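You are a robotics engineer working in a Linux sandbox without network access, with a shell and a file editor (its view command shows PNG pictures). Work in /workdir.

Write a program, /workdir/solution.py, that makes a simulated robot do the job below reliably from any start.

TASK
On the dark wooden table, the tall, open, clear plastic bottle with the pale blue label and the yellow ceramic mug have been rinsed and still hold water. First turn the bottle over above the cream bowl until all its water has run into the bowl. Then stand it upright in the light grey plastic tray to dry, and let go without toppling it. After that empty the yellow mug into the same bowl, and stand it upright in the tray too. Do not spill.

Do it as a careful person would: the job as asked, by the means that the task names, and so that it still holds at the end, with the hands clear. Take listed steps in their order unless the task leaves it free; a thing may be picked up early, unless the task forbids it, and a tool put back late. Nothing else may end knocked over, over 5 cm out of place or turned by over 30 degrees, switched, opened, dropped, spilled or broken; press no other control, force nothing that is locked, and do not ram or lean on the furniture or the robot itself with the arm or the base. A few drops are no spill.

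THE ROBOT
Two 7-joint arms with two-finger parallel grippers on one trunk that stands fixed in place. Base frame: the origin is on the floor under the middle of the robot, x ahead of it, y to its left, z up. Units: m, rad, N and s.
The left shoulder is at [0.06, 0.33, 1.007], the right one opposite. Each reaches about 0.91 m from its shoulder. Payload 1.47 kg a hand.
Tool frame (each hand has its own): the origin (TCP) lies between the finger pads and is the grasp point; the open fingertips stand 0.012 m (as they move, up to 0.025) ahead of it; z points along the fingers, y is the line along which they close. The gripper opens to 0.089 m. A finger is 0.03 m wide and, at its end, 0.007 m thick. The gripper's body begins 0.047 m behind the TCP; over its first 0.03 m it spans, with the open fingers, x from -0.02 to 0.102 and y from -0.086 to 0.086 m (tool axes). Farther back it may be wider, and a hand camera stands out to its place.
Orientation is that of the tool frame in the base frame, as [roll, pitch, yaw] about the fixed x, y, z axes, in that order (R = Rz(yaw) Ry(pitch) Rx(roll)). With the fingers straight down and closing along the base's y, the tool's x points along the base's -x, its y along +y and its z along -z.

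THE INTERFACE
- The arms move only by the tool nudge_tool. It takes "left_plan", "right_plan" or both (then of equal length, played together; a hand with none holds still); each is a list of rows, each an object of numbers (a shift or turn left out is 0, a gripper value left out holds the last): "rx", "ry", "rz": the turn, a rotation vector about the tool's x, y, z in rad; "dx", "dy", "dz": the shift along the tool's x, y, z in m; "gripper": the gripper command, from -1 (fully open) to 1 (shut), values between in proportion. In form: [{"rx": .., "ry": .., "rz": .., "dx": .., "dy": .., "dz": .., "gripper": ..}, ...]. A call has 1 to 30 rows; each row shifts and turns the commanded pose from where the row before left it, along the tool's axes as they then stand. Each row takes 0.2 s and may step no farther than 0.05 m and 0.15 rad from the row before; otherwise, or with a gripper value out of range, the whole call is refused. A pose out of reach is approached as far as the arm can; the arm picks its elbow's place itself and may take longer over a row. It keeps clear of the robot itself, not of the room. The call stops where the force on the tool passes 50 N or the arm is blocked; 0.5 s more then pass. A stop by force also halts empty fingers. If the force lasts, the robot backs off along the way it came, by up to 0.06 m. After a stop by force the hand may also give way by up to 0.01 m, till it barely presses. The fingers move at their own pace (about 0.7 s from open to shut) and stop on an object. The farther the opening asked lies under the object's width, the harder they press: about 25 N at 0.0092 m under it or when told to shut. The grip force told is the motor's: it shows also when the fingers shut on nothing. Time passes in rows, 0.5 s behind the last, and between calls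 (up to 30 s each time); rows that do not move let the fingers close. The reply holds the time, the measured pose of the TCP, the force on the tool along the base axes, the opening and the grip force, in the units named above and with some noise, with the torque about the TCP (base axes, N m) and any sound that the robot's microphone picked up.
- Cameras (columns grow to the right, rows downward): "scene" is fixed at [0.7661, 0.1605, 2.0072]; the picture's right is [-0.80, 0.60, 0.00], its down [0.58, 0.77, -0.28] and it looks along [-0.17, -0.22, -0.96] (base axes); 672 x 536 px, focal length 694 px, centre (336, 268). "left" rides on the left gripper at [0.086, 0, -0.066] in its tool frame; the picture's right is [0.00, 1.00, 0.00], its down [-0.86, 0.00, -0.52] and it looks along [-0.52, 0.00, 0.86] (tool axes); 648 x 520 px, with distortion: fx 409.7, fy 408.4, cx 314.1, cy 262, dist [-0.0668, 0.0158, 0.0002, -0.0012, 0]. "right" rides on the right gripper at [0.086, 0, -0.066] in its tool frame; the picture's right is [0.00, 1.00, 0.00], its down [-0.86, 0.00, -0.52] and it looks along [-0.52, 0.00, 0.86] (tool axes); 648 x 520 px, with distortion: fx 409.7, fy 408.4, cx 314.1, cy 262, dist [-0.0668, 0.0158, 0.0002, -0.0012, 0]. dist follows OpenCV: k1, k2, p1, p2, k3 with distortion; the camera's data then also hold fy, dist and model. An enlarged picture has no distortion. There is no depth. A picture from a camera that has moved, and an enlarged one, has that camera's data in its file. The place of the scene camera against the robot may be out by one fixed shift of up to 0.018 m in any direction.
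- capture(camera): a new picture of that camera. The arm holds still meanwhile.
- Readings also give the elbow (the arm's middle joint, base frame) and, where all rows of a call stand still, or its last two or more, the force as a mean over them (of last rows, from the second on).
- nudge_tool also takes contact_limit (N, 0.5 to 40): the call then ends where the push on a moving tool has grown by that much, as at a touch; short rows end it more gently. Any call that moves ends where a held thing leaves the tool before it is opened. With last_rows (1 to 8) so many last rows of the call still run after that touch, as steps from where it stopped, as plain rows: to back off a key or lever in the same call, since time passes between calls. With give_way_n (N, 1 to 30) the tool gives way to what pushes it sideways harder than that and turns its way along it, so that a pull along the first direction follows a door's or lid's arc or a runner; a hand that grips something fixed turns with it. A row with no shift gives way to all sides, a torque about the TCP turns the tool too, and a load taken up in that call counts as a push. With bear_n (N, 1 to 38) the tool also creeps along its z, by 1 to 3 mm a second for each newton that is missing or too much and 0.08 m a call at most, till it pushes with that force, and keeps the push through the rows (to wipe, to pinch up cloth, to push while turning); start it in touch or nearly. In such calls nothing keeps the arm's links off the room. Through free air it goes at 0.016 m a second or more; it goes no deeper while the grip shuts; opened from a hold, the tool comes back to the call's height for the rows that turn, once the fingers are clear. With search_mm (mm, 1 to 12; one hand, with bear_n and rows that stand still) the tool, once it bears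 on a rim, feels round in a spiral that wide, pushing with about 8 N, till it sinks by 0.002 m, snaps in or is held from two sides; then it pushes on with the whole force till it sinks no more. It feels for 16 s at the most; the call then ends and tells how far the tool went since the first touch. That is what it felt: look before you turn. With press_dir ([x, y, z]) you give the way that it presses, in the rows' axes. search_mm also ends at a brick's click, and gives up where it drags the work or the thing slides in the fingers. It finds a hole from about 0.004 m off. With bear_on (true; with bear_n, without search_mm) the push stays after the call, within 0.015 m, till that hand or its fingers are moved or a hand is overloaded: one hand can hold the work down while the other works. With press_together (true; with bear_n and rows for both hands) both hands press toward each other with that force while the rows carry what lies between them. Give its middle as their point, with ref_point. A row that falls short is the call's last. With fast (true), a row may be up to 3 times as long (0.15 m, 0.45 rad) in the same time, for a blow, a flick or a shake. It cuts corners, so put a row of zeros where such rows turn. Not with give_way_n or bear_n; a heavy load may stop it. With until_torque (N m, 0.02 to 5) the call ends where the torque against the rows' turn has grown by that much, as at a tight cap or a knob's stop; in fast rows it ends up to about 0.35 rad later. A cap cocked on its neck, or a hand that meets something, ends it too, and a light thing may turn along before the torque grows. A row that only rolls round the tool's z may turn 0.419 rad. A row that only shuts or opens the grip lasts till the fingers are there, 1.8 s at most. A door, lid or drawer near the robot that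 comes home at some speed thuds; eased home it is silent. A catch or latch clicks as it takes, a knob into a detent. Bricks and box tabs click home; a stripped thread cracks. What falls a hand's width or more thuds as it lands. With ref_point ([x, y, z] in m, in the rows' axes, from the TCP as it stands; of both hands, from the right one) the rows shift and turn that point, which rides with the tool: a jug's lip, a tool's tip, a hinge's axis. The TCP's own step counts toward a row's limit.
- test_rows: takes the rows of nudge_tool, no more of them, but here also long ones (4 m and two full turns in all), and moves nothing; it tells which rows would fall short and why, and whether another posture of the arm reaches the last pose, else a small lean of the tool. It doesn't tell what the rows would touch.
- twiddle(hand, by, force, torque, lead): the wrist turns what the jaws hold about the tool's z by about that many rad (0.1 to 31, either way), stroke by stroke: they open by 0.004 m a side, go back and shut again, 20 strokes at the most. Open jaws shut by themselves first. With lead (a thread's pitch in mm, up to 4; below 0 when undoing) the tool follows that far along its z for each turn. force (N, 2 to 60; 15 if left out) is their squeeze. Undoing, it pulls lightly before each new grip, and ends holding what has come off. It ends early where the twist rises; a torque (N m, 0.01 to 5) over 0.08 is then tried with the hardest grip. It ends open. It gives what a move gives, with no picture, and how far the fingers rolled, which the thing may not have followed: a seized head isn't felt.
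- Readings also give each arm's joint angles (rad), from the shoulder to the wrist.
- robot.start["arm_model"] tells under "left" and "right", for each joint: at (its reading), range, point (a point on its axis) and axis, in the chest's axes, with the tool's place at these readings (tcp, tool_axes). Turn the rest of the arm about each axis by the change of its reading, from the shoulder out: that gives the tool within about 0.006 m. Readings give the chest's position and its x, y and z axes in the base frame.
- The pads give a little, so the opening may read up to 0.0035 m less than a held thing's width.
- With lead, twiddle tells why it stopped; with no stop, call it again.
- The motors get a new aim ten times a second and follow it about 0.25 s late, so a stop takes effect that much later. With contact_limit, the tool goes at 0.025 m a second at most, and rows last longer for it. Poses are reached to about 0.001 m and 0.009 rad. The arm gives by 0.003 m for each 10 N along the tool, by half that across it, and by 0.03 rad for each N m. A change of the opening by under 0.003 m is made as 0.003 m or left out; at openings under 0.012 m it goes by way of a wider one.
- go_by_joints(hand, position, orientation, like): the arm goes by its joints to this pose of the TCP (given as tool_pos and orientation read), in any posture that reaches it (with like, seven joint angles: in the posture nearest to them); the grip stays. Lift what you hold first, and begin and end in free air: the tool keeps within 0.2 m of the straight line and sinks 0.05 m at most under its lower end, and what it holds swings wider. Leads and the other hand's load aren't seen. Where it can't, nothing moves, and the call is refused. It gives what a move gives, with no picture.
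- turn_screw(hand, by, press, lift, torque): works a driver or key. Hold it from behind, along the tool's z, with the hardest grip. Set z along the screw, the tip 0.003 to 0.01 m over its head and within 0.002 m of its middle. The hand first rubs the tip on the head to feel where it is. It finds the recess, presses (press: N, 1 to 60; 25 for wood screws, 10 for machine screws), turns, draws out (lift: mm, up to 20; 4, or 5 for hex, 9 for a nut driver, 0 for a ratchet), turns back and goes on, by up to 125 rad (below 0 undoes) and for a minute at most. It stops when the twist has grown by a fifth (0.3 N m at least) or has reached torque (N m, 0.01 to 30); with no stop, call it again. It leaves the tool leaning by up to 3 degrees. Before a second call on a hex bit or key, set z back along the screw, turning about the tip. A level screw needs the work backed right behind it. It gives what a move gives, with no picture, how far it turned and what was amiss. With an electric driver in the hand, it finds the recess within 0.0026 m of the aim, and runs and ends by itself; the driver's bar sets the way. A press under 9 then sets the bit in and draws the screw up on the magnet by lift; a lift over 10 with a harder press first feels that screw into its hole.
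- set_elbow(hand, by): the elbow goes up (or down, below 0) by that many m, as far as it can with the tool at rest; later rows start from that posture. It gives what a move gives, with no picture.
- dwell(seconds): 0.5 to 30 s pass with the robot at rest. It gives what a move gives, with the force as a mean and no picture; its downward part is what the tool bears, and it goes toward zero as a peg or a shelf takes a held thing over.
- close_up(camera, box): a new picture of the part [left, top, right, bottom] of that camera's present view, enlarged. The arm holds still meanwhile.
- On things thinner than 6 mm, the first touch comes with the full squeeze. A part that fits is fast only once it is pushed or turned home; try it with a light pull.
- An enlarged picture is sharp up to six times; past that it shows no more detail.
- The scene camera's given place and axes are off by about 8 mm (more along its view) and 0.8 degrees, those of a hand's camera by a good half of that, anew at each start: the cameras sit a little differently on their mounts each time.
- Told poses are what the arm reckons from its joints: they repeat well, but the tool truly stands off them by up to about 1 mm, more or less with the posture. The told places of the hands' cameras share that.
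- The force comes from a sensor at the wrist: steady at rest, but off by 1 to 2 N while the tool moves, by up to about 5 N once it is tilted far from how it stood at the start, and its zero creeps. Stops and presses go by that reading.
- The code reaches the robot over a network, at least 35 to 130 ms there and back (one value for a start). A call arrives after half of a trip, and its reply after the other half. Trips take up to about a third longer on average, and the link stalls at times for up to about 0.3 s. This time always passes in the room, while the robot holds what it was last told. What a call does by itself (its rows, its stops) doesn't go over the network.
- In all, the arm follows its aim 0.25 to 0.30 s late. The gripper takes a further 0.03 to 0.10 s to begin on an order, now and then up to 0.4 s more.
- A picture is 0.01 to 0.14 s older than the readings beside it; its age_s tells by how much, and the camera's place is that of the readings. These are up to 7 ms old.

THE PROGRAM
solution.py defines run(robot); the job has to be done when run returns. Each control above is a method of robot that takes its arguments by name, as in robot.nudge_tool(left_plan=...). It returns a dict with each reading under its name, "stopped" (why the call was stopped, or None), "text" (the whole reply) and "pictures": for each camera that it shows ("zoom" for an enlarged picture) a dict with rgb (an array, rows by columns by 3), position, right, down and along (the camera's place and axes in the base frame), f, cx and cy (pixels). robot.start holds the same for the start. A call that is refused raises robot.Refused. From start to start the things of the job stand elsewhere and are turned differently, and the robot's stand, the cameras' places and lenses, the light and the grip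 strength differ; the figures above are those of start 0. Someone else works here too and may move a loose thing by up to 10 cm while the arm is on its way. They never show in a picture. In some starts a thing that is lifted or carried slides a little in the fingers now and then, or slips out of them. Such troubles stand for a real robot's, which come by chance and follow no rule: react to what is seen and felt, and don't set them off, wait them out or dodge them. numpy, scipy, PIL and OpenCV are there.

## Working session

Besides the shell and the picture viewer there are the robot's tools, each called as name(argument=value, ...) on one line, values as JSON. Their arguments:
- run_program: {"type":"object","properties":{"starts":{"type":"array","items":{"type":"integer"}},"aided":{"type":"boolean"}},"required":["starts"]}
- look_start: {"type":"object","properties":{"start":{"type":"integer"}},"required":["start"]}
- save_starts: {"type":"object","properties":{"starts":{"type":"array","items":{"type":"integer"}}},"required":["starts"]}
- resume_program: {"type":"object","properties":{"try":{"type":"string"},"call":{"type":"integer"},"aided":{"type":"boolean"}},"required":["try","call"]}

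Start 0 reads:
time: 0.0
left_tool_pos: [0.3498, 0.1768, 1.2559]
left_orientation: [-3.141, 0.0, -3.141]
left_ft_force: [0.0, 0.0, 0.0]
left_torque: [0.0, 0.0, 0.0]
left_opening: 0.0888
left_gripper_force: 0.1
left_joint angles: [1.543, -0.44, -0.653, 1.473, -0.291, 2.011, -2.33]
left_elbow: [0.0899, 0.4181, 1.2899]
right_tool_pos: [0.3586, -0.1576, 1.2562]
right_orientation: [3.142, 0.002, 3.14]
right_ft_force: [0.0, 0.0, 0.0]
right_torque: [0.0, 0.0, 0.0]
right_opening: 0.0888
right_gripper_force: 0.0
right_joint angles: [1.157, -0.286, -0.457, 1.435, -0.136, 1.96, -2.475]
right_elbow: [0.0659, -0.374, 1.3011]
chest position: [0.0, -0.0, 1.0071]
chest axes: [[1.0, 0.0, 0.0], [0.0, 1.0, 0.0], [0.0, 0.0, 1.0]]
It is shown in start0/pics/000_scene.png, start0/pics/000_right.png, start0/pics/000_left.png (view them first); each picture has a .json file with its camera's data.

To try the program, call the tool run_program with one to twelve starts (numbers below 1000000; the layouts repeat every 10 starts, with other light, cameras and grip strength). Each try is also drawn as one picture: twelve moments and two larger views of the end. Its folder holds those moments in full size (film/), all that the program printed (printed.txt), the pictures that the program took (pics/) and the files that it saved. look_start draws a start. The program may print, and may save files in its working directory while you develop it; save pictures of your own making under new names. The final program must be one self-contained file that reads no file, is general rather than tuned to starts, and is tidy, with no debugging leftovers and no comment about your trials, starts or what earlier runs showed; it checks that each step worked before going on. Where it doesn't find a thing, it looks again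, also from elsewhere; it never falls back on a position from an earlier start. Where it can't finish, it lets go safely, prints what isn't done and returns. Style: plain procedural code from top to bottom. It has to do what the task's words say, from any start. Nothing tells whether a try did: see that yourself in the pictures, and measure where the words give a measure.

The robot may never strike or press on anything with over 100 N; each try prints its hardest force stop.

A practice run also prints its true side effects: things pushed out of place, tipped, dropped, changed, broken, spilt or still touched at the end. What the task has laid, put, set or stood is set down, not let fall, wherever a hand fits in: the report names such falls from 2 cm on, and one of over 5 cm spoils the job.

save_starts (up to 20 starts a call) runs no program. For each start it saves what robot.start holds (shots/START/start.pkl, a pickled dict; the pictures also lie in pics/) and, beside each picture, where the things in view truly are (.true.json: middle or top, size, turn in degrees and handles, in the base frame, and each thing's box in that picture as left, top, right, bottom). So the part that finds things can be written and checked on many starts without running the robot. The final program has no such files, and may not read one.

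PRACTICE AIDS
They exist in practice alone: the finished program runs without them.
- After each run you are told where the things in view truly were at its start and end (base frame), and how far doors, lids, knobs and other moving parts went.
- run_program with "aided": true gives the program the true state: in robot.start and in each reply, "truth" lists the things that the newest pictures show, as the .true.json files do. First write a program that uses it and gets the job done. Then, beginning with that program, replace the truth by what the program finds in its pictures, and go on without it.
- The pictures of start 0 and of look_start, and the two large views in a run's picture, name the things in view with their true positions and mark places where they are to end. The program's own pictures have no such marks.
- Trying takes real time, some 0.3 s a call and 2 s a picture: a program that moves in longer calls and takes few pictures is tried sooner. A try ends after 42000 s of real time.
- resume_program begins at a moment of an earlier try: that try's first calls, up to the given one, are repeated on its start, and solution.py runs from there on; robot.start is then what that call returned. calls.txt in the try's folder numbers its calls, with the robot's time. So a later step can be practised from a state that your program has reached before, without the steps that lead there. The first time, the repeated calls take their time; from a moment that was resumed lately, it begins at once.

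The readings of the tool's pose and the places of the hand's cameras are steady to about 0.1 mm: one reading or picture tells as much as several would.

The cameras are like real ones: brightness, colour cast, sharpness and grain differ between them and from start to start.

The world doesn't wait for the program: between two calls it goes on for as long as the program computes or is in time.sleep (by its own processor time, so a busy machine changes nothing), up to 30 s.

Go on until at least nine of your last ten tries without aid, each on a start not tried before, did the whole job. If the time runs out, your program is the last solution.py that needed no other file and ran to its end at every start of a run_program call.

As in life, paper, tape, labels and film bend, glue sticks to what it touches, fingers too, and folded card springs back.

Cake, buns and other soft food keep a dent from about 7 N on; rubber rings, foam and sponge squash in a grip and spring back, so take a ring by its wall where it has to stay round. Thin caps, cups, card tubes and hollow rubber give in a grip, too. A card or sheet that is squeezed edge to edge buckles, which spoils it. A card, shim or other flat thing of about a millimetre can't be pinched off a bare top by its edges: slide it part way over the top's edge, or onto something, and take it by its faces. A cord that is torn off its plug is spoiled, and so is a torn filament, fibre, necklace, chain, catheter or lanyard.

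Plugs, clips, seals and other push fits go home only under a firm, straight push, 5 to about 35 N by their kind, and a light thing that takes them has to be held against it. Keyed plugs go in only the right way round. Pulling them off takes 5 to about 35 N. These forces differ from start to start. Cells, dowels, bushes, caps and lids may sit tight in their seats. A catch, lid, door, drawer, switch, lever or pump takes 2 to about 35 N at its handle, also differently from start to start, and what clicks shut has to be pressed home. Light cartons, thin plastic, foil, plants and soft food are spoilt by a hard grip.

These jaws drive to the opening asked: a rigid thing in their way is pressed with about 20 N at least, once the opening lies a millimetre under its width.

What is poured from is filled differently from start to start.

```bash
cd /workdir; ls -laR . | head -50; cat start0/pics/*.json; nproc; python3 -c "import cv2, scipy, numpy; print(cv2.__version__, scipy.__version__, numpy.__version__)"
```

```text
.:
total 16
drwxr-xr-x  4 agent agent 4096 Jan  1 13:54 .
drwxr-xr-x 22 root  root  4096 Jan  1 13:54 ..
drwxr-xr-x  2 agent agent 4096 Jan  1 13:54 pics
drwxr-xr-x  3 agent agent 4096 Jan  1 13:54 start0

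./pics:
total 8
drwxr-xr-x 2 agent agent 4096 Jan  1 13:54 .
drwxr-xr-x 4 agent agent 4096 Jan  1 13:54 ..

./start0:
total 12
drwxr-xr-x 3 agent agent 4096 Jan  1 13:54 .
drwxr-xr-x 4 agent agent 4096 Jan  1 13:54 ..
drwxr-xr-x 2 agent agent 4096 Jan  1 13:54 pics

./start0/pics:
total 1508
drwxr-xr-x 2 agent agent   4096 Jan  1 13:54 .
drwxr-xr-x 3 agent agent   4096 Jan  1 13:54 ..
-rw-r--r-- 1 agent agent    270 Jan  1  1970 000_left.json
-rw-r--r-- 1 agent agent 434702 Jan  1  1970 000_left.png
-rw-r--r-- 1 agent agent    274 Jan  1  1970 000_right.json
-rw-r--r-- 1 agent agent 501841 Jan  1  1970 000_right.png
-rw-r--r-- 1 agent agent    197 Jan  1  1970 000_scene.json
-rw-r--r-- 1 agent agent 581046 Jan  1  1970 000_scene.png
{"position": [0.2638, 0.1765, 1.3215], "right": [-0.001, 1.0, 0.0], "down": [0.8548, 0.0008, 0.5189], "along": [0.5189, 0.0006, -0.8548], "f": 409.7, "cx": 314.1, "cy": 262.0, "fy": 408.4, "dist": [-0.0668, 0.0158, 0.0002, -0.0012, 0], "model": "radial", "age_s": 0.033}{"position": [0.2717, -0.1576, 1.3217], "right": [0.0009, 1.0, -0.0], "down": [0.8543, -0.0008, 0.5198], "along": [0.5198, -0.0005, -0.8543], "f": 409.7, "cx": 314.1, "cy": 262.0, "fy": 408.4, "dist": [-0.0668, 0.0158, 0.0002, -0.0012, 0], "model": "radial", "age_s": 0.024}{"position": [0.7661, 0.1605, 2.0072], "right": [-0.798, 0.6026, 0.0], "down": [0.5793, 0.7671, -0.2756], "along": [-0.1661, -0.2199, -0.9613], "f": 694.5, "cx": 336.0, "cy": 268.0, "age_s": 0.026}2
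4.12.0 1.16.1 2.3.5
```

View /workdir/start0/pics/000_scene.png

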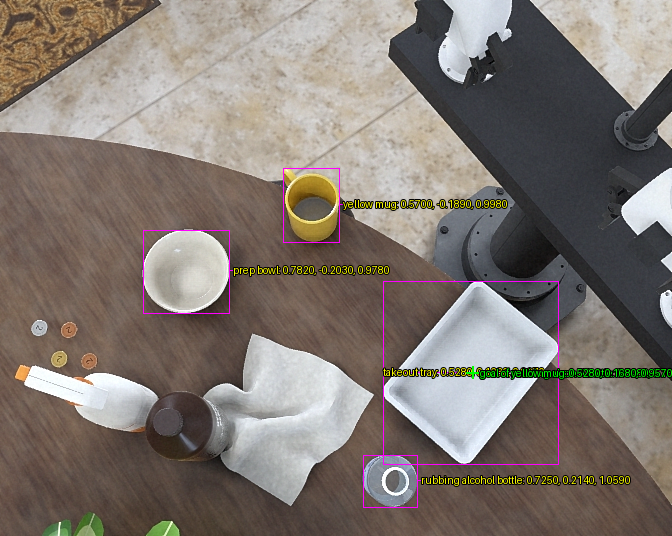

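View /workdir/start0/pics/000_right.png

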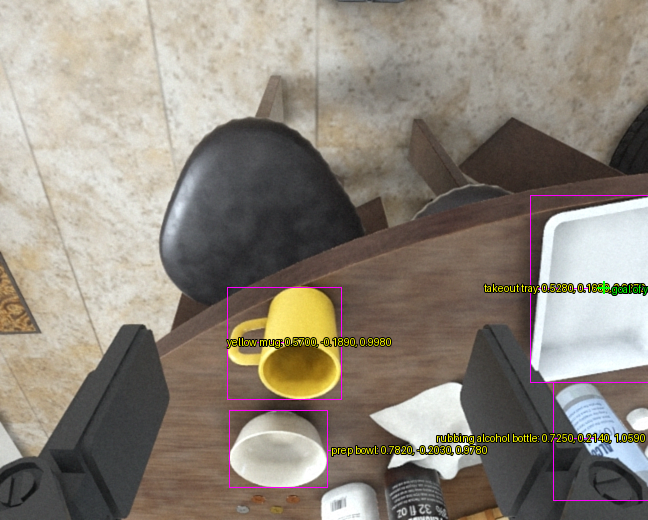

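View /workdir/start0/pics/000_left.png

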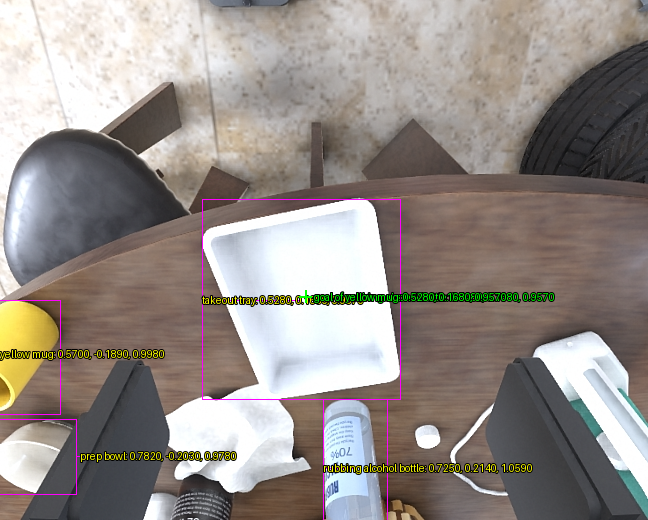

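save_starts(starts=[0,1,2,3,4,5,6,7,8,9,10,11,12,13,14,15,16,17,18,19])

```text
shots/0: start.pkl, pics/000_scene.true.json, pics/000_right.true.json, pics/000_left.true.json
shots/1: start.pkl, pics/000_scene.true.json, pics/000_right.true.json, pics/000_left.true.json
shots/2: start.pkl, pics/000_scene.true.json, pics/000_right.true.json, pics/000_left.true.json
shots/3: start.pkl, pics/000_scene.true.json, pics/000_right.true.json, pics/000_left.true.json
shots/4: start.pkl, pics/000_scene.true.json, pics/000_right.true.json, pics/000_left.true.json
shots/5: start.pkl, pics/000_scene.true.json, pics/000_right.true.json, pics/000_left.true.json
shots/6: start.pkl, pics/000_scene.true.json, pics/000_right.true.json, pics/000_left.true.json
shots/7: start.pkl, pics/000_scene.true.json, pics/000_right.true.json, pics/000_left.true.json
shots/8: start.pkl, pics/000_scene.true.json, pics/000_right.true.json, pics/000_left.true.json
shots/9: start.pkl, pics/000_scene.true.json, pics/000_right.true.json, pics/000_left.true.json
shots/10: start.pkl, pics/000_scene.true.json, pics/000_right.true.json, pics/000_left.true.json
shots/11: start.pkl, pics/000_scene.true.json, pics/000_right.true.json, pics/000_left.true.json
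shots/12: start.pkl, pics/000_scene.true.json, pics/000_right.true.json, pics/000_left.true.json
shots/13: start.pkl, pics/000_scene.true.json, pics/000_right.true.json, pics/000_left.true.json
shots/14: start.pkl, pics/000_scene.true.json, pics/000_right.true.json, pics/000_left.true.json
shots/15: start.pkl, pics/000_scene.true.json, pics/000_right.true.json, pics/000_left.true.json
shots/16: start.pkl, pics/000_scene.true.json, pics/000_right.true.json, pics/000_left.true.json
shots/17: start.pkl, pics/000_scene.true.json, pics/000_right.true.json, pics/000_left.true.json
shots/18: start.pkl, pics/000_scene.true.json, pics/000_right.true.json, pics/000_left.true.json
shots/19: start.pkl, pics/000_scene.true.json, pics/000_right.true.json, pics/000_left.true.json
```

```bash
cd /workdir; ls -R shots/0; cat shots/0/pics/000_scene.true.json; echo; python3 -c "
import pickle
s=pickle.load(open('shots/0/start.pkl','rb'))
for k,v in s.items():
    if k=='pictures':
        for c,p in v.items(): print(c,{kk:(vv.shape if kk=='rgb' else vv) for kk,vv in p.items()})
    else: print(k,':',v)
"
```

```text
shots/0:
pics
start.pkl

shots/0/pics:
000_left.json
000_left.png
000_left.true.json
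000_right.json
000_right.png
000_right.true.json
000_scene.json
000_scene.png
000_scene.true.json
{"time_s": 0.0, "things": [{"name": "rubbing alcohol bottle", "centre": [0.725, 0.214, 1.059], "size": [0.062, 0.062, 0.218], "yaw": -16.0, "tilt": 0, "foot_top_z": [0.95, 1.168], "box": [363, 455, 417, 507]}, {"name": "prep bowl", "centre": [0.782, -0.203, 0.978], "size": [0.13, 0.127, 0.056], "yaw": -51.0, "tilt": 0, "foot_top_z": [0.95, 1.006], "box": [143, 230, 229, 313]}, {"name": "takeout tray", "centre": [0.528, 0.168, 0.967], "size": [0.22, 0.15, 0.035], "yaw": 12.0, "tilt": 0, "foot_top_z": [0.95, 0.985], "box": [383, 281, 558, 464]}, {"name": "yellow mug", "centre": [0.57, -0.189, 0.998], "size": [0.117, 0.078, 0.095], "yaw": -90.0, "tilt": 0, "foot_top_z": [0.95, 1.045], "handles": [[0.57, -0.24, 1.004]], "box": [283, 168, 339, 242]}]}
stopped : None
text : time: 0.0
left_tool_pos: [0.3498, 0.1768, 1.2559]
left_orientation: [-3.141, 0.0, -3.141]
left_ft_force: [0.0, 0.0, 0.0]
left_torque: [0.0, 0.0, 0.0]
left_opening: 0.0888
left_gripper_force: 0.1
left_joint angles: [1.543, -0.44, -0.653, 1.473, -0.291, 2.011, -2.33]
left_elbow: [0.0899, 0.4181, 1.2899]
right_tool_pos: [0.3586, -0.1576, 1.2562]
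right_orientation: [3.142, 0.002, 3.14]
right_ft_force: [0.0, 0.0, 0.0]
right_torque: [0.0, 0.0, 0.0]
right_opening: 0.0888
right_gripper_force: 0.0
right_joint angles: [1.157, -0.286, -0.457, 1.435, -0.136, 1.96, -2.475]
right_elbow: [0.0659, -0.374, 1.3011]
chest position: [0.0, -0.0, 1.0071]
chest axes: [[1.0, 0.0, 0.0], [0.0, 1.0, 0.0], [0.0, 0.0, 1.0]]
time : 0.0
left_tool_pos : [0.3498, 0.1768, 1.2559]
left_orientation : [-3.141, 0.0, -3.141]
left_ft_force : [0.0, 0.0, 0.0]
left_torque : [0.0, 0.0, 0.0]
left_opening : 0.0888
left_gripper_force : 0.1
left_joint angles : [1.543, -0.44, -0.653, 1.473, -0.291, 2.011, -2.33]
left_elbow : [0.0899, 0.4181, 1.2899]
right_tool_pos : [0.3586, -0.1576, 1.2562]
right_orientation : [3.142, 0.002, 3.14]
right_ft_force : [0.0, 0.0, 0.0]
right_torque : [0.0, 0.0, 0.0]
right_opening : 0.0888
right_gripper_force : 0.0
right_joint angles : [1.157, -0.286, -0.457, 1.435, -0.136, 1.96, -2.475]
right_elbow : [0.0659, -0.374, 1.3011]
chest position : [0.0, -0.0, 1.0071]
chest axes : [[1.0, 0.0, 0.0], [0.0, 1.0, 0.0], [0.0, 0.0, 1.0]]
scene {'position': array([0.7661, 0.1605, 2.0072]), 'right': array([-0.798 ,  0.6026,  0.    ]), 'down': array([ 0.5793,  0.7671, -0.2756]), 'along': array([-0.1661, -0.2199, -0.9613]), 'f': 694.5, 'cx': 336.0, 'cy': 268.0, 'age_s': 0.026, 'rgb': (536, 672, 3)}
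right {'position': array([ 0.2717, -0.1576,  1.3217]), 'right': array([ 9.e-04,  1.e+00, -0.e+00]), 'down': array([ 8.543e-01, -8.000e-04,  5.198e-01]), 'along': array([ 5.198e-01, -5.000e-04, -8.543e-01]), 'f': 409.7, 'cx': 314.1, 'cy': 262.0, 'fy': 408.4, 'dist': array([-0.0668,  0.0158,  0.0002, -0.0012,  0.    ]), 'model': 'radial', 'age_s': 0.024, 'rgb': (520, 648, 3)}
left {'position': array([0.2638, 0.1765, 1.3215]), 'right': array([-0.001,  1.   ,  0.   ]), 'down': array([8.548e-01, 8.000e-04, 5.189e-01]), 'along': array([ 5.189e-01,  6.000e-04, -8.548e-01]), 'f': 409.7, 'cx': 314.1, 'cy': 262.0, 'fy': 408.4, 'dist': array([-0.0668,  0.0158,  0.0002, -0.0012,  0.    ]), 'model': 'radial', 'age_s': 0.033, 'rgb': (520, 648, 3)}
arm_model : {'left': {'at': [1.54339, -0.4407, -0.65363, 1.47236, -0.29147, 2.01079, -2.33054], 'range': [[-3.05433, 3.05433], [-2.02458, 2.05949], [-3.05433, 3.05433], [-0.05236, 3.15905], [-3.05433, 3.05433], [-1.65806, 3.10669], [-3.05433, 3.05433]], 'point': [[0.06, 0.33, 0.0], [0.06, 0.33, 0.0], [0.0566, 0.4549, 0.265], [0.0895, 0.4181, 0.2828], [0.2973, 0.2317, 0.4959], [0.2973, 0.2317, 0.4959], [0.3497, 0.1767, 0.3989]], 'axis': [[0.0, 0.0, -1.0], [0.9996, 0.0274, 0.0], [0.0117, -0.4264, -0.9045], [0.7786, 0.5715, -0.2593], [-0.6233, 0.6558, -0.4259], [0.7246, 0.6891, 0.0007], [-0.0006, -0.0004, 1.0]], 'slides': [False, False, False, False, False, False, False], 'tcp': [0.3498, 0.1768, 0.2491], 'tool_axes': [[-1.0, -0.0006, -0.0006], [-0.0006, 1.0, 0.0004], [0.0006, 0.0004, -1.0]]}, 'right': {'at': [1.15785, -0.28641, -0.4564, 1.43484, -0.13614, 1.96088, -2.47523], 'range': [[-3.05433, 3.05433], [-2.02458, 2.05949], [-3.05433, 3.05433], [-0.05236, 3.15905], [-3.05433, 3.05433], [-1.65806, 3.10669], [-3.05433, 3.05433]], 'point': [[0.06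, -0.33, 0.0], [0.06, -0.33, 0.0], [0.0268, -0.4058, 0.2811], [0.0661, -0.3737, 0.2944], [0.2985, -0.2044, 0.496], [0.2985, -0.2044, 0.496], [0.3585, -0.1575, 0.3991]], 'axis': [[0.0, 0.0, 1.0], [-0.9159, 0.4013, 0.0], [-0.1134, -0.2588, 0.9592], [-0.6525, 0.7475, 0.1245], [0.727, 0.571, 0.3814], [-0.6174, 0.7867, -0.0009], [0.0016, 0.0, -1.0]], 'slides': [False, False, False, False, False, False, False], 'tcp': [0.3587, -0.1575, 0.2493], 'tool_axes': [[-1.0, 0.001, -0.0016], [0.001, 1.0, 0.0], [0.0016, 0.0, -1.0]]}}
```

```bash
cd /workdir; python3 -c "
import pickle,json
import numpy as np
for i in range(20):
    s=pickle.load(open(f'shots/{i}/start.pkl','rb'))
    th={}
    for c in ['scene','left','right']:
        t=json.load(open(f'shots/{i}/pics/000_{c}.true.json'))
        for x in t['things']: th.setdefault(x['name'],dict(x,cams=[]))['cams'].append(c[0])
    print(i, s['chest position'], s['left_tool_pos'], s['right_tool_pos'], s['pictures']['scene']['position'], s['pictures']['scene']['along'], s['pictures']['scene']['f'])
    for n,x in sorted(th.items()): print('    ',n,x['centre'],x['size'],x['yaw'],x['foot_top_z'],x.get('handles'),x['cams'])
"
mkdir -p view; python3 -c "
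from PIL import Image
for k in range(3):
    ims=[i for i in range(k*4,min(k*4+4,12))]
    W=Image.new('RGB',(672*2,536*2))
    for j,i in enumerate(ims):
        W.paste(Image.open(f'/workdir/shots/{i}/pics/000_scene.png'),((j%2)*672,(j//2)*536))
    W.save(f'/workdir/view/scenes{k}.png')
"
```

```text
0 [0.0, -0.0, 1.0071] [0.3498, 0.1768, 1.2559] [0.3586, -0.1576, 1.2562] [0.7661 0.1605 2.0072] [-0.1661 -0.2199 -0.9613] 694.5
     prep bowl [0.782, -0.203, 0.978] [0.13, 0.127, 0.056] -51.0 [0.95, 1.006] None ['s', 'l', 'r']
     rubbing alcohol bottle [0.725, 0.214, 1.059] [0.062, 0.062, 0.218] -16.0 [0.95, 1.168] None ['s', 'l', 'r']
     takeout tray [0.528, 0.168, 0.967] [0.22, 0.15, 0.035] 12.0 [0.95, 0.985] None ['s', 'l', 'r']
     yellow mug [0.57, -0.189, 0.998] [0.117, 0.078, 0.095] -90.0 [0.95, 1.045] [[0.57, -0.24, 1.004]] ['s', 'l', 'r']
1 [-0.0, 0.0001, 1.0071] [0.3398, 0.1952, 1.2564] [0.3579, -0.1581, 1.2561] [0.6755 0.1887 1.9898] [-0.0866 -0.2231 -0.9709] 667.1
     prep bowl [0.719, -0.155, 0.978] [0.13, 0.127, 0.056] 46.0 [0.95, 1.006] None ['s', 'l', 'r']
     rubbing alcohol bottle [0.715, 0.22, 1.059] [0.062, 0.062, 0.218] 161.0 [0.95, 1.168] None ['s', 'l', 'r']
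     takeout tray [0.524, 0.172, 0.967] [0.22, 0.15, 0.035] -91.0 [0.95, 0.985] None ['s', 'l', 'r']
     yellow mug [0.57, -0.189, 0.998] [0.117, 0.078, 0.095] -90.0 [0.95, 1.045] [[0.57, -0.24, 1.004]] ['s', 'l', 'r']
2 [0.0001, -0.0, 1.007] [0.2355, 0.5656, 1.2818] [0.3079, -0.0883, 1.2813] [0.7271 0.417  2.0114] [-0.2256 -0.3483 -0.9098] 688.3Traceback (most recent call last):
  File "<string>", line 11, in <module>
    for n,x in sorted(th.items()): print('    ',n,x['centre'],x['size'],x['yaw'],x['foot_top_z'],x.get('handles'),x['cams'])
                                                              ~^^^^^^^^
KeyError: 'size'
```

View /workdir/view/scenes0.png

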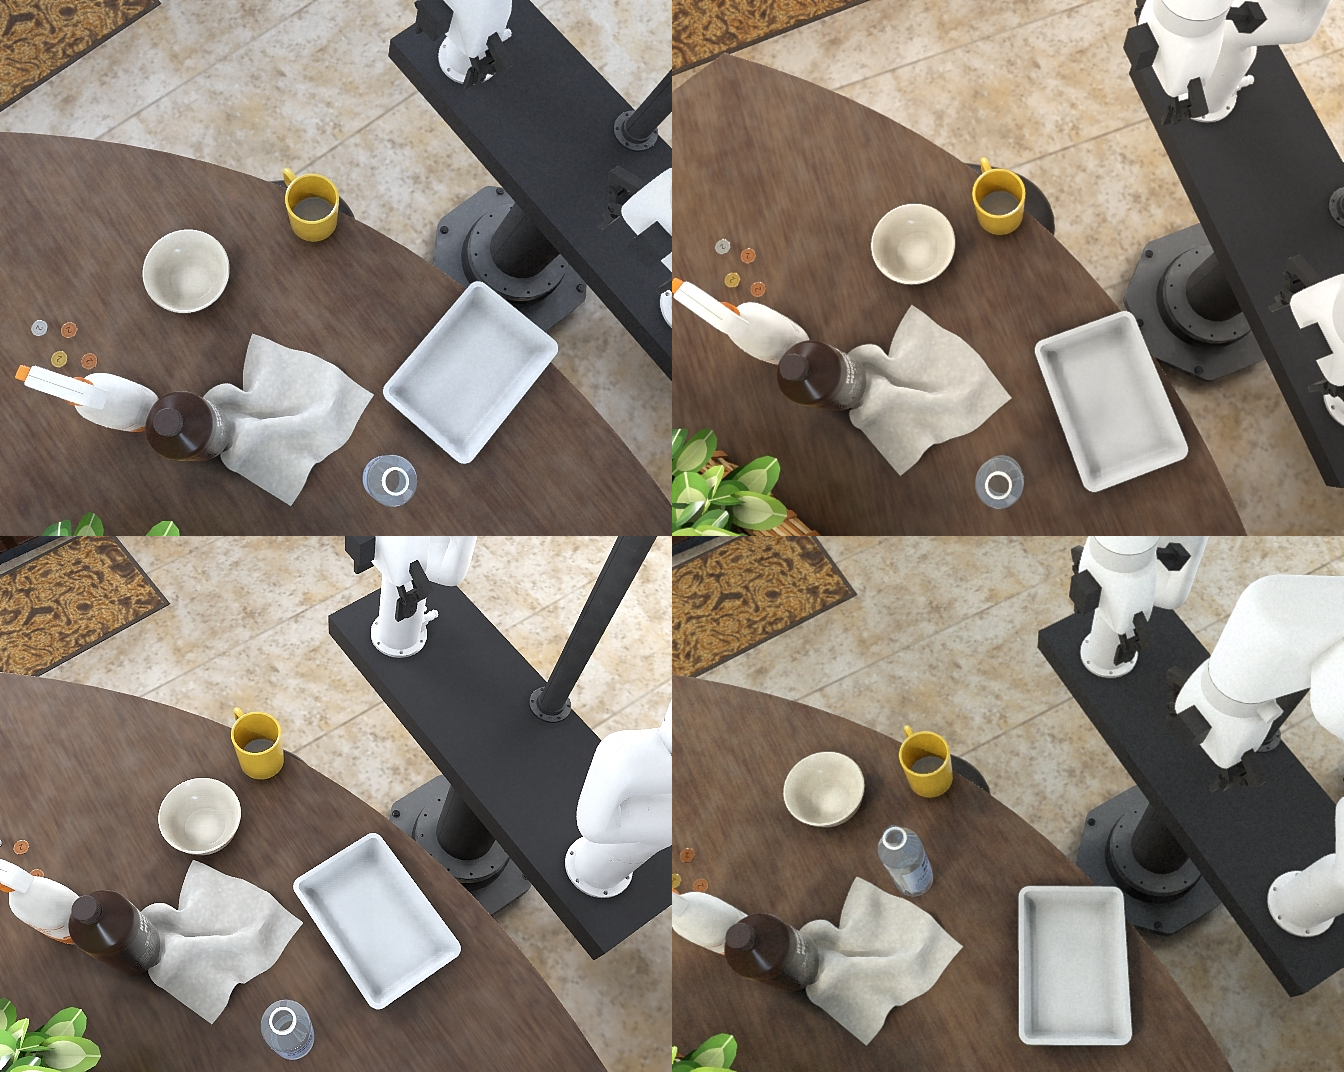

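View /workdir/view/scenes1.png

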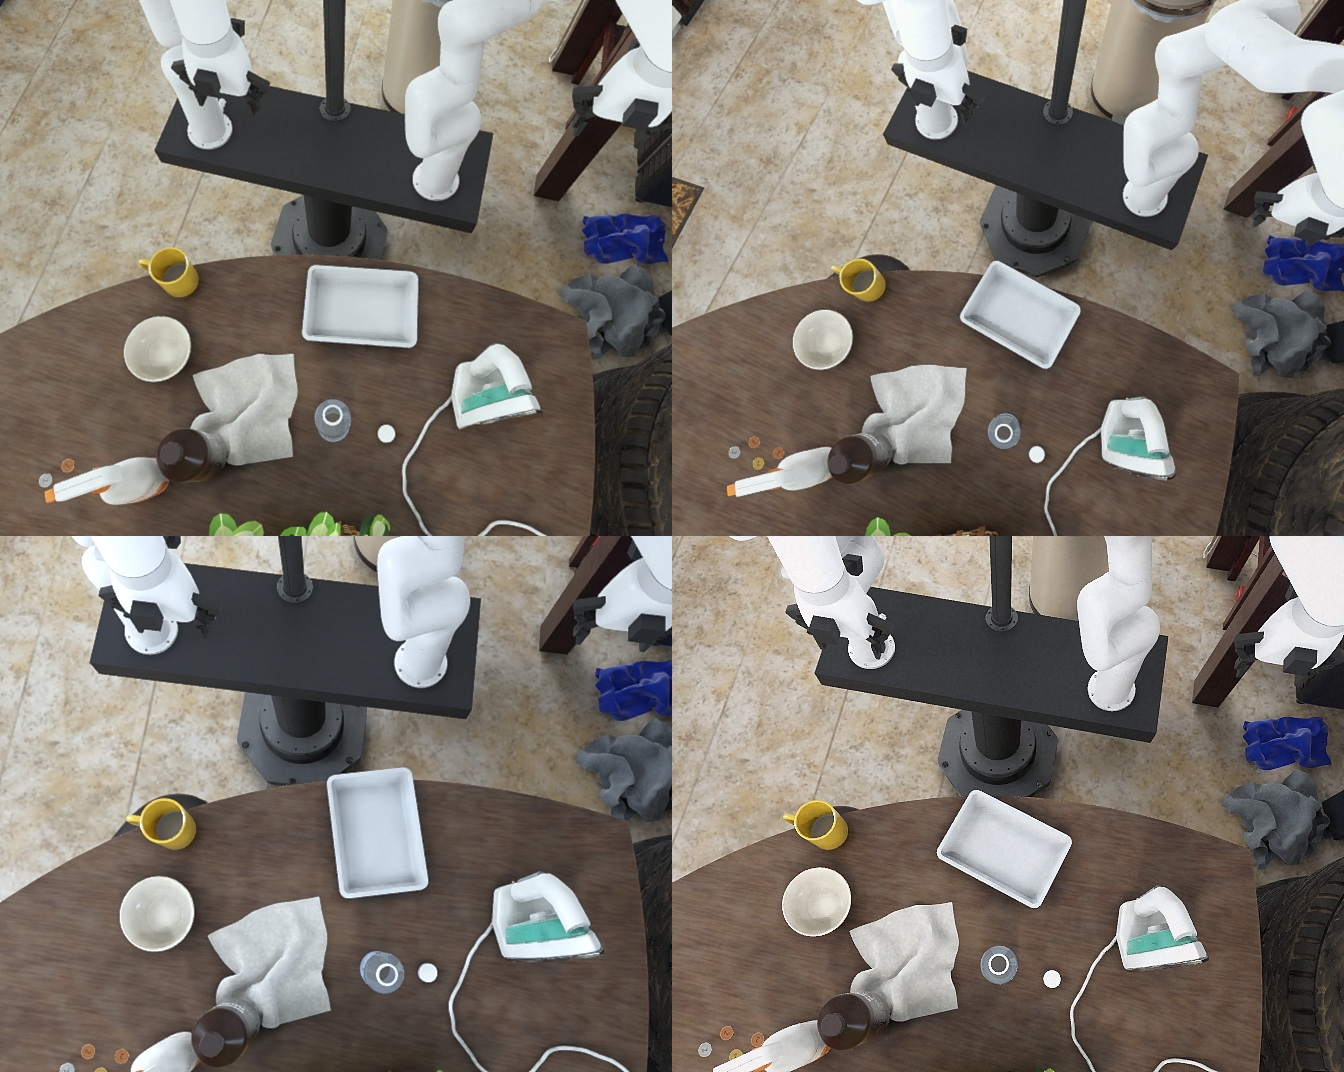

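View /workdir/view/scenes2.png

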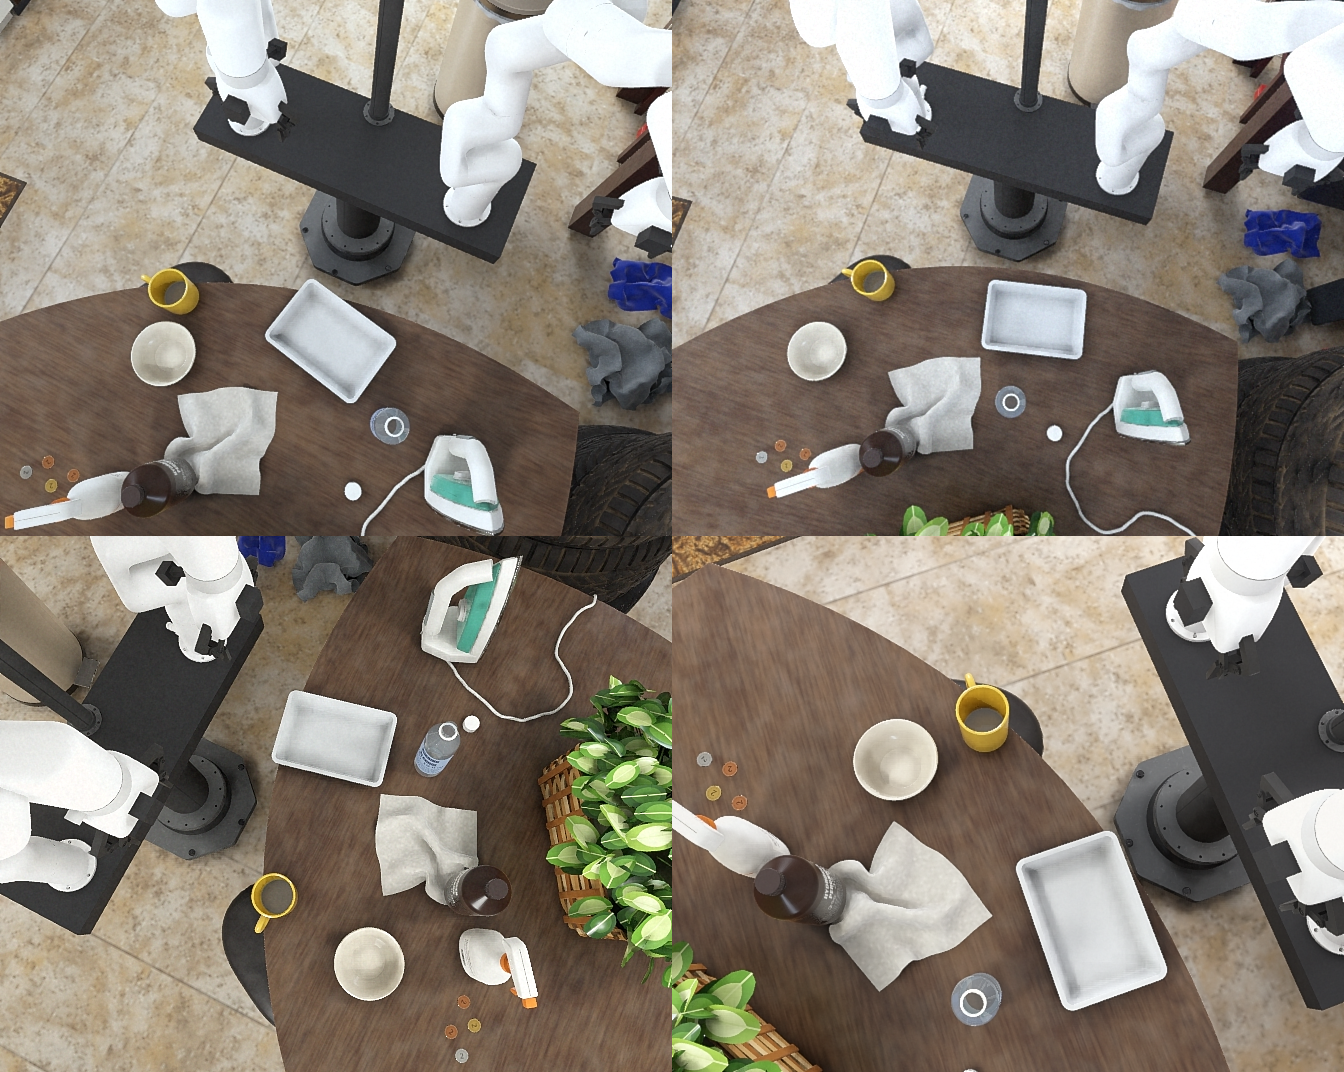

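```bash
cd /workdir; python3 -c "
import pickle,json
import numpy as np
for i in range(20):
    s=pickle.load(open(f'shots/{i}/start.pkl','rb'))
    th={}
    for c in ['scene','left','right']:
        t=json.load(open(f'shots/{i}/pics/000_{c}.true.json'))
        for x in t['things']: th.setdefault(x['name'],dict(x,cams=[]))['cams'].append(c[0])
    print(i, s['left_tool_pos'], s['left_orientation'],s['right_tool_pos'],s['right_orientation'], s['pictures']['scene']['position'], s['pictures']['scene']['f'])
    for n,x in sorted(th.items()): print('    ',n[:12],x.get('centre'),x.get('size') if i<3 else '',x.get('yaw'),x.get('foot_top_z'),x.get('handles',''),''.join(x['cams']), '' if 'size' in x else x)
"

```

```text
0 [0.3498, 0.1768, 1.2559] [-3.141, 0.0, -3.141] [0.3586, -0.1576, 1.2562] [3.142, 0.002, 3.14] [0.7661 0.1605 2.0072] 694.5
     prep bowl [0.782, -0.203, 0.978] [0.13, 0.127, 0.056] -51.0 [0.95, 1.006]  slr 
     rubbing alco [0.725, 0.214, 1.059] [0.062, 0.062, 0.218] -16.0 [0.95, 1.168]  slr 
     takeout tray [0.528, 0.168, 0.967] [0.22, 0.15, 0.035] 12.0 [0.95, 0.985]  slr 
     yellow mug [0.57, -0.189, 0.998] [0.117, 0.078, 0.095] -90.0 [0.95, 1.045] [[0.57, -0.24, 1.004]] slr 
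1 [0.3398, 0.1952, 1.2564] [3.141, 0.002, -3.141] [0.3579, -0.1581, 1.2561] [-3.142, 0.002, 3.142] [0.6755 0.1887 1.9898] 667.1
     prep bowl [0.719, -0.155, 0.978] [0.13, 0.127, 0.056] 46.0 [0.95, 1.006]  slr 
     rubbing alco [0.715, 0.22, 1.059] [0.062, 0.062, 0.218] 161.0 [0.95, 1.168]  slr 
     takeout tray [0.524, 0.172, 0.967] [0.22, 0.15, 0.035] -91.0 [0.95, 0.985]  slr 
     yellow mug [0.57, -0.189, 0.998] [0.117, 0.078, 0.095] -90.0 [0.95, 1.045] [[0.57, -0.24, 1.004]] slr 
2 [0.2355, 0.5656, 1.2818] [3.14, 0.0, 3.14] [0.3079, -0.0883, 1.2813] [-3.141, 0.0, 3.141] [0.7271 0.417  2.0114] 688.3
     iron heat di [0.6, 0.546, 1.063] None None None [[0.599, 0.545, 1.063]] slr {'name': 'iron heat dial', 'centre': [0.6, 0.546, 1.063], 'handles': [[0.599, 0.545, 1.063]], 'moves': 'turns', 'axis': [0.93, 0.37, 0.0], 'pivot': [0.606, 0.548, 1.063], 'now': 0.0, 'shut_open': [0.0, 270.0], 'cams': ['s', 'l', 'r']}
     prep bowl [0.662, -0.064, 0.978] [0.13, 0.127, 0.056] -59.0 [0.95, 1.006]  slr 
     rubbing alco [0.716, 0.295, 1.059] [0.062, 0.062, 0.218] -173.0 [0.95, 1.168]  slr 
     steam iron [0.597, 0.545, 1.092] [0.284, 0.116, 0.136] 22.0 [0.95, 1.234]  slr 
     takeout tray [0.52, 0.22, 0.967] [0.22, 0.15, 0.035] -90.0 [0.95, 0.985]  slr 
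     yellow mug [0.52, -0.139, 0.998] [0.117, 0.078, 0.095] -90.0 [0.95, 1.045] [[0.52, -0.19, 1.004]] slr 
3 [0.3028, 0.1046, 1.2565] [-3.14, 0.0, -3.14] [0.3027, -0.1077, 1.2556] [3.142, 0.0, 3.14] [0.6927 0.2965 1.9983] 664.3
     prep bowl [0.734, -0.218, 0.978]  -173.0 [0.95, 1.006]  slr 
     rubbing alco [0.677, -0.026, 1.059]  -109.0 [0.95, 1.168]  slr 
     takeout tray [0.533, 0.22, 0.967]  -121.0 [0.95, 0.985]  slr 
     yellow mug [0.57, -0.189, 0.998]  -90.0 [0.95, 1.045] [[0.57, -0.24, 1.004]] slr 
4 [0.2516, 0.5527, 1.3183] [-3.141, 0.0, 3.141] [0.3071, -0.0912, 1.2564] [-3.141, 0.0, -3.141] [0.8513 0.2524 2.0526] 541.1
     prep bowl [0.729, -0.146, 0.978]  -148.0 [0.95, 1.006]  slr 
     rubbing alco [0.78, 0.226, 1.059]  -109.0 [0.95, 1.168]  slr 
     takeout tray [0.536, 0.222, 0.967]  100.0 [0.95, 0.985]  slr 
     yellow mug [0.57, -0.189, 0.998]  -90.0 [0.95, 1.045] [[0.57, -0.24, 1.004]] slr 
5 [0.2751, 0.5299, 1.2564] [3.142, 0.0, 3.141] [0.2935, -0.1283, 1.2849] [-3.14, 0.0, 3.141] [0.7489 0.1834 2.1323] 513.9
     prep bowl [0.772, -0.244, 0.978]  59.0 [0.95, 1.006]  slr 
     rubbing alco [0.796, 0.197, 1.059]  72.0 [0.95, 1.168]  slr 
     takeout tray [0.553, 0.135, 0.967]  82.0 [0.95, 0.985]  slr 
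     yellow mug [0.62, -0.239, 0.998]  -90.0 [0.95, 1.045] [[0.62, -0.29, 1.004]] slr 
6 [0.2361, 0.5649, 1.2567] [-3.142, 0.002, 3.138] [0.3048, -0.0986, 1.2559] [-3.141, 0.0, 3.142] [0.7481 0.2117 2.085 ] 601.9
     prep bowl [0.729, -0.111, 0.978]  -64.0 [0.95, 1.006]  slr 
     rubbing alco [0.775, 0.289, 1.059]  36.0 [0.95, 1.168]  slr 
     takeout tray [0.529, 0.258, 0.967]  14.0 [0.95, 0.985]  slr 
     yellow mug [0.57, -0.139, 0.998]  -90.0 [0.95, 1.045] [[0.57, -0.19, 1.004]] slr 
7 [0.272, 0.5334, 1.2561] [-3.141, 0.0, -3.142] [0.3545, -0.1664, 1.2559] [-3.141, 0.0, 3.142] [0.8361 0.1798 2.0765] 559.1
     prep bowl [0.766, -0.187, 0.978]  -66.0 [0.95, 1.006]  slr 
     rubbing alco [0.816, 0.178, 1.059]  179.0 [0.95, 1.168]  slr 
     takeout tray [0.59, 0.143, 0.967]  -107.0 [0.95, 0.985]  slr 
     yellow mug [0.62, -0.239, 0.998]  -90.0 [0.95, 1.045] [[0.62, -0.29, 1.004]] slr 
8 [0.2506, 0.5535, 1.256] [-3.141, 0.0, -3.142] [0.3093, -0.0849, 1.2558] [3.141, 0.0, 3.142] [0.7022 0.2626 2.0724] 522.1
     prep bowl [0.74, -0.128, 0.978]  -92.0 [0.95, 1.006]  slr 
     rubbing alco [0.678, 0.338, 1.059]  5.0 [0.95, 1.168]  slr 
     takeout tray [0.571, 0.166, 0.967]  -102.0 [0.95, 0.985]  slr 
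     yellow mug [0.62, -0.189, 0.998]  -90.0 [0.95, 1.045] [[0.62, -0.24, 1.004]] slr 
9 [0.2617, 0.5445, 1.3034] [3.14, 0.0, -3.141] [0.3616, -0.1501, 1.2567] [3.14, 0.002, -3.14] [0.7699 0.1897 2.1465] 504.7
     prep bowl [0.808, -0.234, 0.978]  122.0 [0.95, 1.006]  slr 
     rubbing alco [0.782, 0.212, 1.059]  72.0 [0.95, 1.168]  slr 
     takeout tray [0.589, 0.212, 0.967]  -79.0 [0.95, 0.985]  slr 
     yellow mug [0.62, -0.189, 0.998]  -90.0 [0.95, 1.045] [[0.62, -0.24, 1.004]] slr 
10 [0.3478, 0.18, 1.2559] [-3.141, 0.0, 3.142] [0.366, -0.1376, 1.2563] [3.14, 0.002, -3.14] [ 0.6963 -0.1511  2.0275] 531.3
     prep bowl [0.782, -0.203, 0.978]  -51.0 [0.95, 1.006]  slr 
     rubbing alco [0.725, 0.214, 1.059]  -16.0 [0.95, 1.168]  slr 
     takeout tray [0.528, 0.168, 0.967]  12.0 [0.95, 0.985]  slr 
     yellow mug [0.57, -0.189, 0.998]  -90.0 [0.95, 1.045] [[0.57, -0.24, 1.004]] slr 
11 [0.3425, 0.1894, 1.2561] [3.141, 0.0, 3.142] [0.3079, -0.0887, 1.2561] [-3.141, 0.0, 3.141] [0.6626 0.1857 1.9924] 663.7
     prep bowl [0.719, -0.155, 0.978]  46.0 [0.95, 1.006]  slr 
     rubbing alco [0.715, 0.22, 1.059]  161.0 [0.95, 1.168]  slr 
     takeout tray [0.524, 0.172, 0.967]  -91.0 [0.95, 0.985]  slr 
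     yellow mug [0.57, -0.189, 0.998]  -90.0 [0.95, 1.045] [[0.57, -0.24, 1.004]] slr 
12 [0.2351, 0.5659, 1.2561] [3.141, 0.0, 3.142] [0.3884, -0.0545, 1.2557] [3.14, -0.002, 3.141] [0.649  0.3328 2.0433] 546.2
     iron heat di [0.6, 0.546, 1.063]  None None [[0.599, 0.545, 1.063]] slr {'name': 'iron heat dial', 'centre': [0.6, 0.546, 1.063], 'handles': [[0.599, 0.545, 1.063]], 'moves': 'turns', 'axis': [0.93, 0.37, 0.0], 'pivot': [0.606, 0.548, 1.063], 'now': 0.0, 'shut_open': [0.0, 270.0], 'box': [459, 441, 479, 451], 'cams': ['s', 'l', 'r']}
     prep bowl [0.662, -0.064, 0.978]  -59.0 [0.95, 1.006]  slr 
     rubbing alco [0.716, 0.295, 1.059]  -173.0 [0.95, 1.168]  slr 
     steam iron [0.597, 0.544, 1.092]  22.0 [0.95, 1.234]  slr 
     takeout tray [0.52, 0.22, 0.967]  -90.0 [0.95, 0.985]  slr 
     yellow mug [0.52, -0.139, 0.998]  -90.0 [0.95, 1.045] [[0.52, -0.19, 1.004]] slr 
13 [0.3048, 0.0977, 1.2556] [3.14, 0.0, -3.142] [0.2996, -0.1115, 1.2561] [-3.14, 0.002, 3.142] [ 0.5387 -0.1999  2.0213] 666.0
     prep bowl [0.734, -0.218, 0.978]  -173.0 [0.95, 1.006]  slr 
     rubbing alco [0.677, -0.026, 1.059]  -109.0 [0.95, 1.168]  slr 
     takeout tray [0.533, 0.22, 0.967]  -121.0 [0.95, 0.985]  slr 
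     yellow mug [0.57, -0.189, 0.998]  -90.0 [0.95, 1.045] [[0.57, -0.24, 1.004]] slr 
14 [0.2511, 0.5521, 1.3167] [-3.14, -0.002, 3.142] [0.3657, -0.1405, 1.2553] [-3.138, -0.002, 3.14] [0.6629 0.1296 2.1045] 588.1
     prep bowl [0.729, -0.146, 0.978]  -148.0 [0.95, 1.006]  slr 
     rubbing alco [0.78, 0.226, 1.059]  -109.0 [0.95, 1.168]  slr 
     takeout tray [0.536, 0.222, 0.967]  100.0 [0.95, 0.985]  slr 
     yellow mug [0.57, -0.189, 0.998]  -90.0 [0.95, 1.045] [[0.57, -0.24, 1.004]] slr 
15 [0.2746, 0.5302, 1.2865] [3.14, -0.002, -3.14] [0.2965, -0.1208, 1.2871] [-3.14, -0.002, -3.142] [0.6392 0.0731 2.1501] 568.9
     prep bowl [0.772, -0.244, 0.978]  59.0 [0.95, 1.006]  slr 
     rubbing alco [0.796, 0.197, 1.059]  72.0 [0.95, 1.168]  slr 
     takeout tray [0.553, 0.135, 0.967]  82.0 [0.95, 0.985]  slr 
     yellow mug [0.62, -0.239, 0.998]  -90.0 [0.95, 1.045] [[0.62, -0.29, 1.004]] slr 
16 [0.2356, 0.5658, 1.2563] [3.14, -0.002, -3.138] [0.3094, -0.0827, 1.2559] [-3.142, 0.0, 3.141] [0.8008 0.3335 2.0582] 539.2
     prep bowl [0.729, -0.111, 0.978]  -64.0 [0.95, 1.006]  slr 
     rubbing alco [0.775, 0.289, 1.059]  36.0 [0.95, 1.168]  slr 
     takeout tray [0.529, 0.258, 0.967]  14.0 [0.95, 0.985]  slr 
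     yellow mug [0.57, -0.139, 0.998]  -90.0 [0.95, 1.045] [[0.57, -0.19, 1.004]] slr 
17 [0.2721, 0.5332, 1.256] [3.142, 0.0, -3.142] [0.2965, -0.1209, 1.2859] [3.142, 0.0, 3.142] [0.8079 0.1439 2.0864] 588.6
     prep bowl [0.766, -0.187, 0.978]  -66.0 [0.95, 1.006]  slr 
     rubbing alco [0.816, 0.178, 1.059]  179.0 [0.95, 1.168]  slr 
     takeout tray [0.59, 0.143, 0.967]  -107.0 [0.95, 0.985]  slr 
     yellow mug [0.62, -0.239, 0.998]  -90.0 [0.95, 1.045] [[0.62, -0.29, 1.004]] slr 
18 [0.2507, 0.5534, 1.2563] [3.141, 0.0, -3.141] [0.3138, -0.0648, 1.2557] [-3.141, 0.0, 3.141] [0.6509 0.2528 2.0821] 515.8
     prep bowl [0.74, -0.128, 0.978]  -92.0 [0.95, 1.006]  slr 
     rubbing alco [0.678, 0.338, 1.059]  5.0 [0.95, 1.168]  slr 
     takeout tray [0.571, 0.166, 0.967]  -102.0 [0.95, 0.985]  slr 
     yellow mug [0.62, -0.189, 0.998]  -90.0 [0.95, 1.045] [[0.62, -0.24, 1.004]] slr 
19 [0.2617, 0.5437, 1.256] [3.141, 0.0, 3.14] [0.3097, -0.084, 1.2559] [3.141, 0.0, 3.14] [0.709  0.2072 2.155 ] 496.8
     prep bowl [0.808, -0.234, 0.978]  122.0 [0.95, 1.006]  slr 
     rubbing alco [0.782, 0.212, 1.059]  72.0 [0.95, 1.168]  slr 
     takeout tray [0.589, 0.212, 0.967]  -79.0 [0.95, 0.985]  slr 
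     yellow mug [0.62, -0.189, 0.998]  -90.0 [0.95, 1.045] [[0.62, -0.24, 1.004]] slr 
```

```bash
cd /workdir; python3 -c "
from PIL import Image
for k in range(3):
    W=Image.new('RGB',(648*2,520*2))
    for j,i in enumerate([[2,3],[8,9],[5,6]][k]):
        W.paste(Image.open(f'/workdir/shots/{i}/pics/000_right.png').rotate(180),(648,j*520))
        W.paste(Image.open(f'/workdir/shots/{i}/pics/000_left.png').rotate(180),(0,j*520))
    W.save(f'/workdir/view/hands{k}.png')
W=Image.new('RGB',(672*2,536*2))
for j,i in enumerate([12,13,14,15]):
    W.paste(Image.open(f'/workdir/shots/{i}/pics/000_scene.png'),((j%2)*672,(j//2)*536))
W.save(f'/workdir/view/scenes3.png')
"
```

```text
(no output)
```

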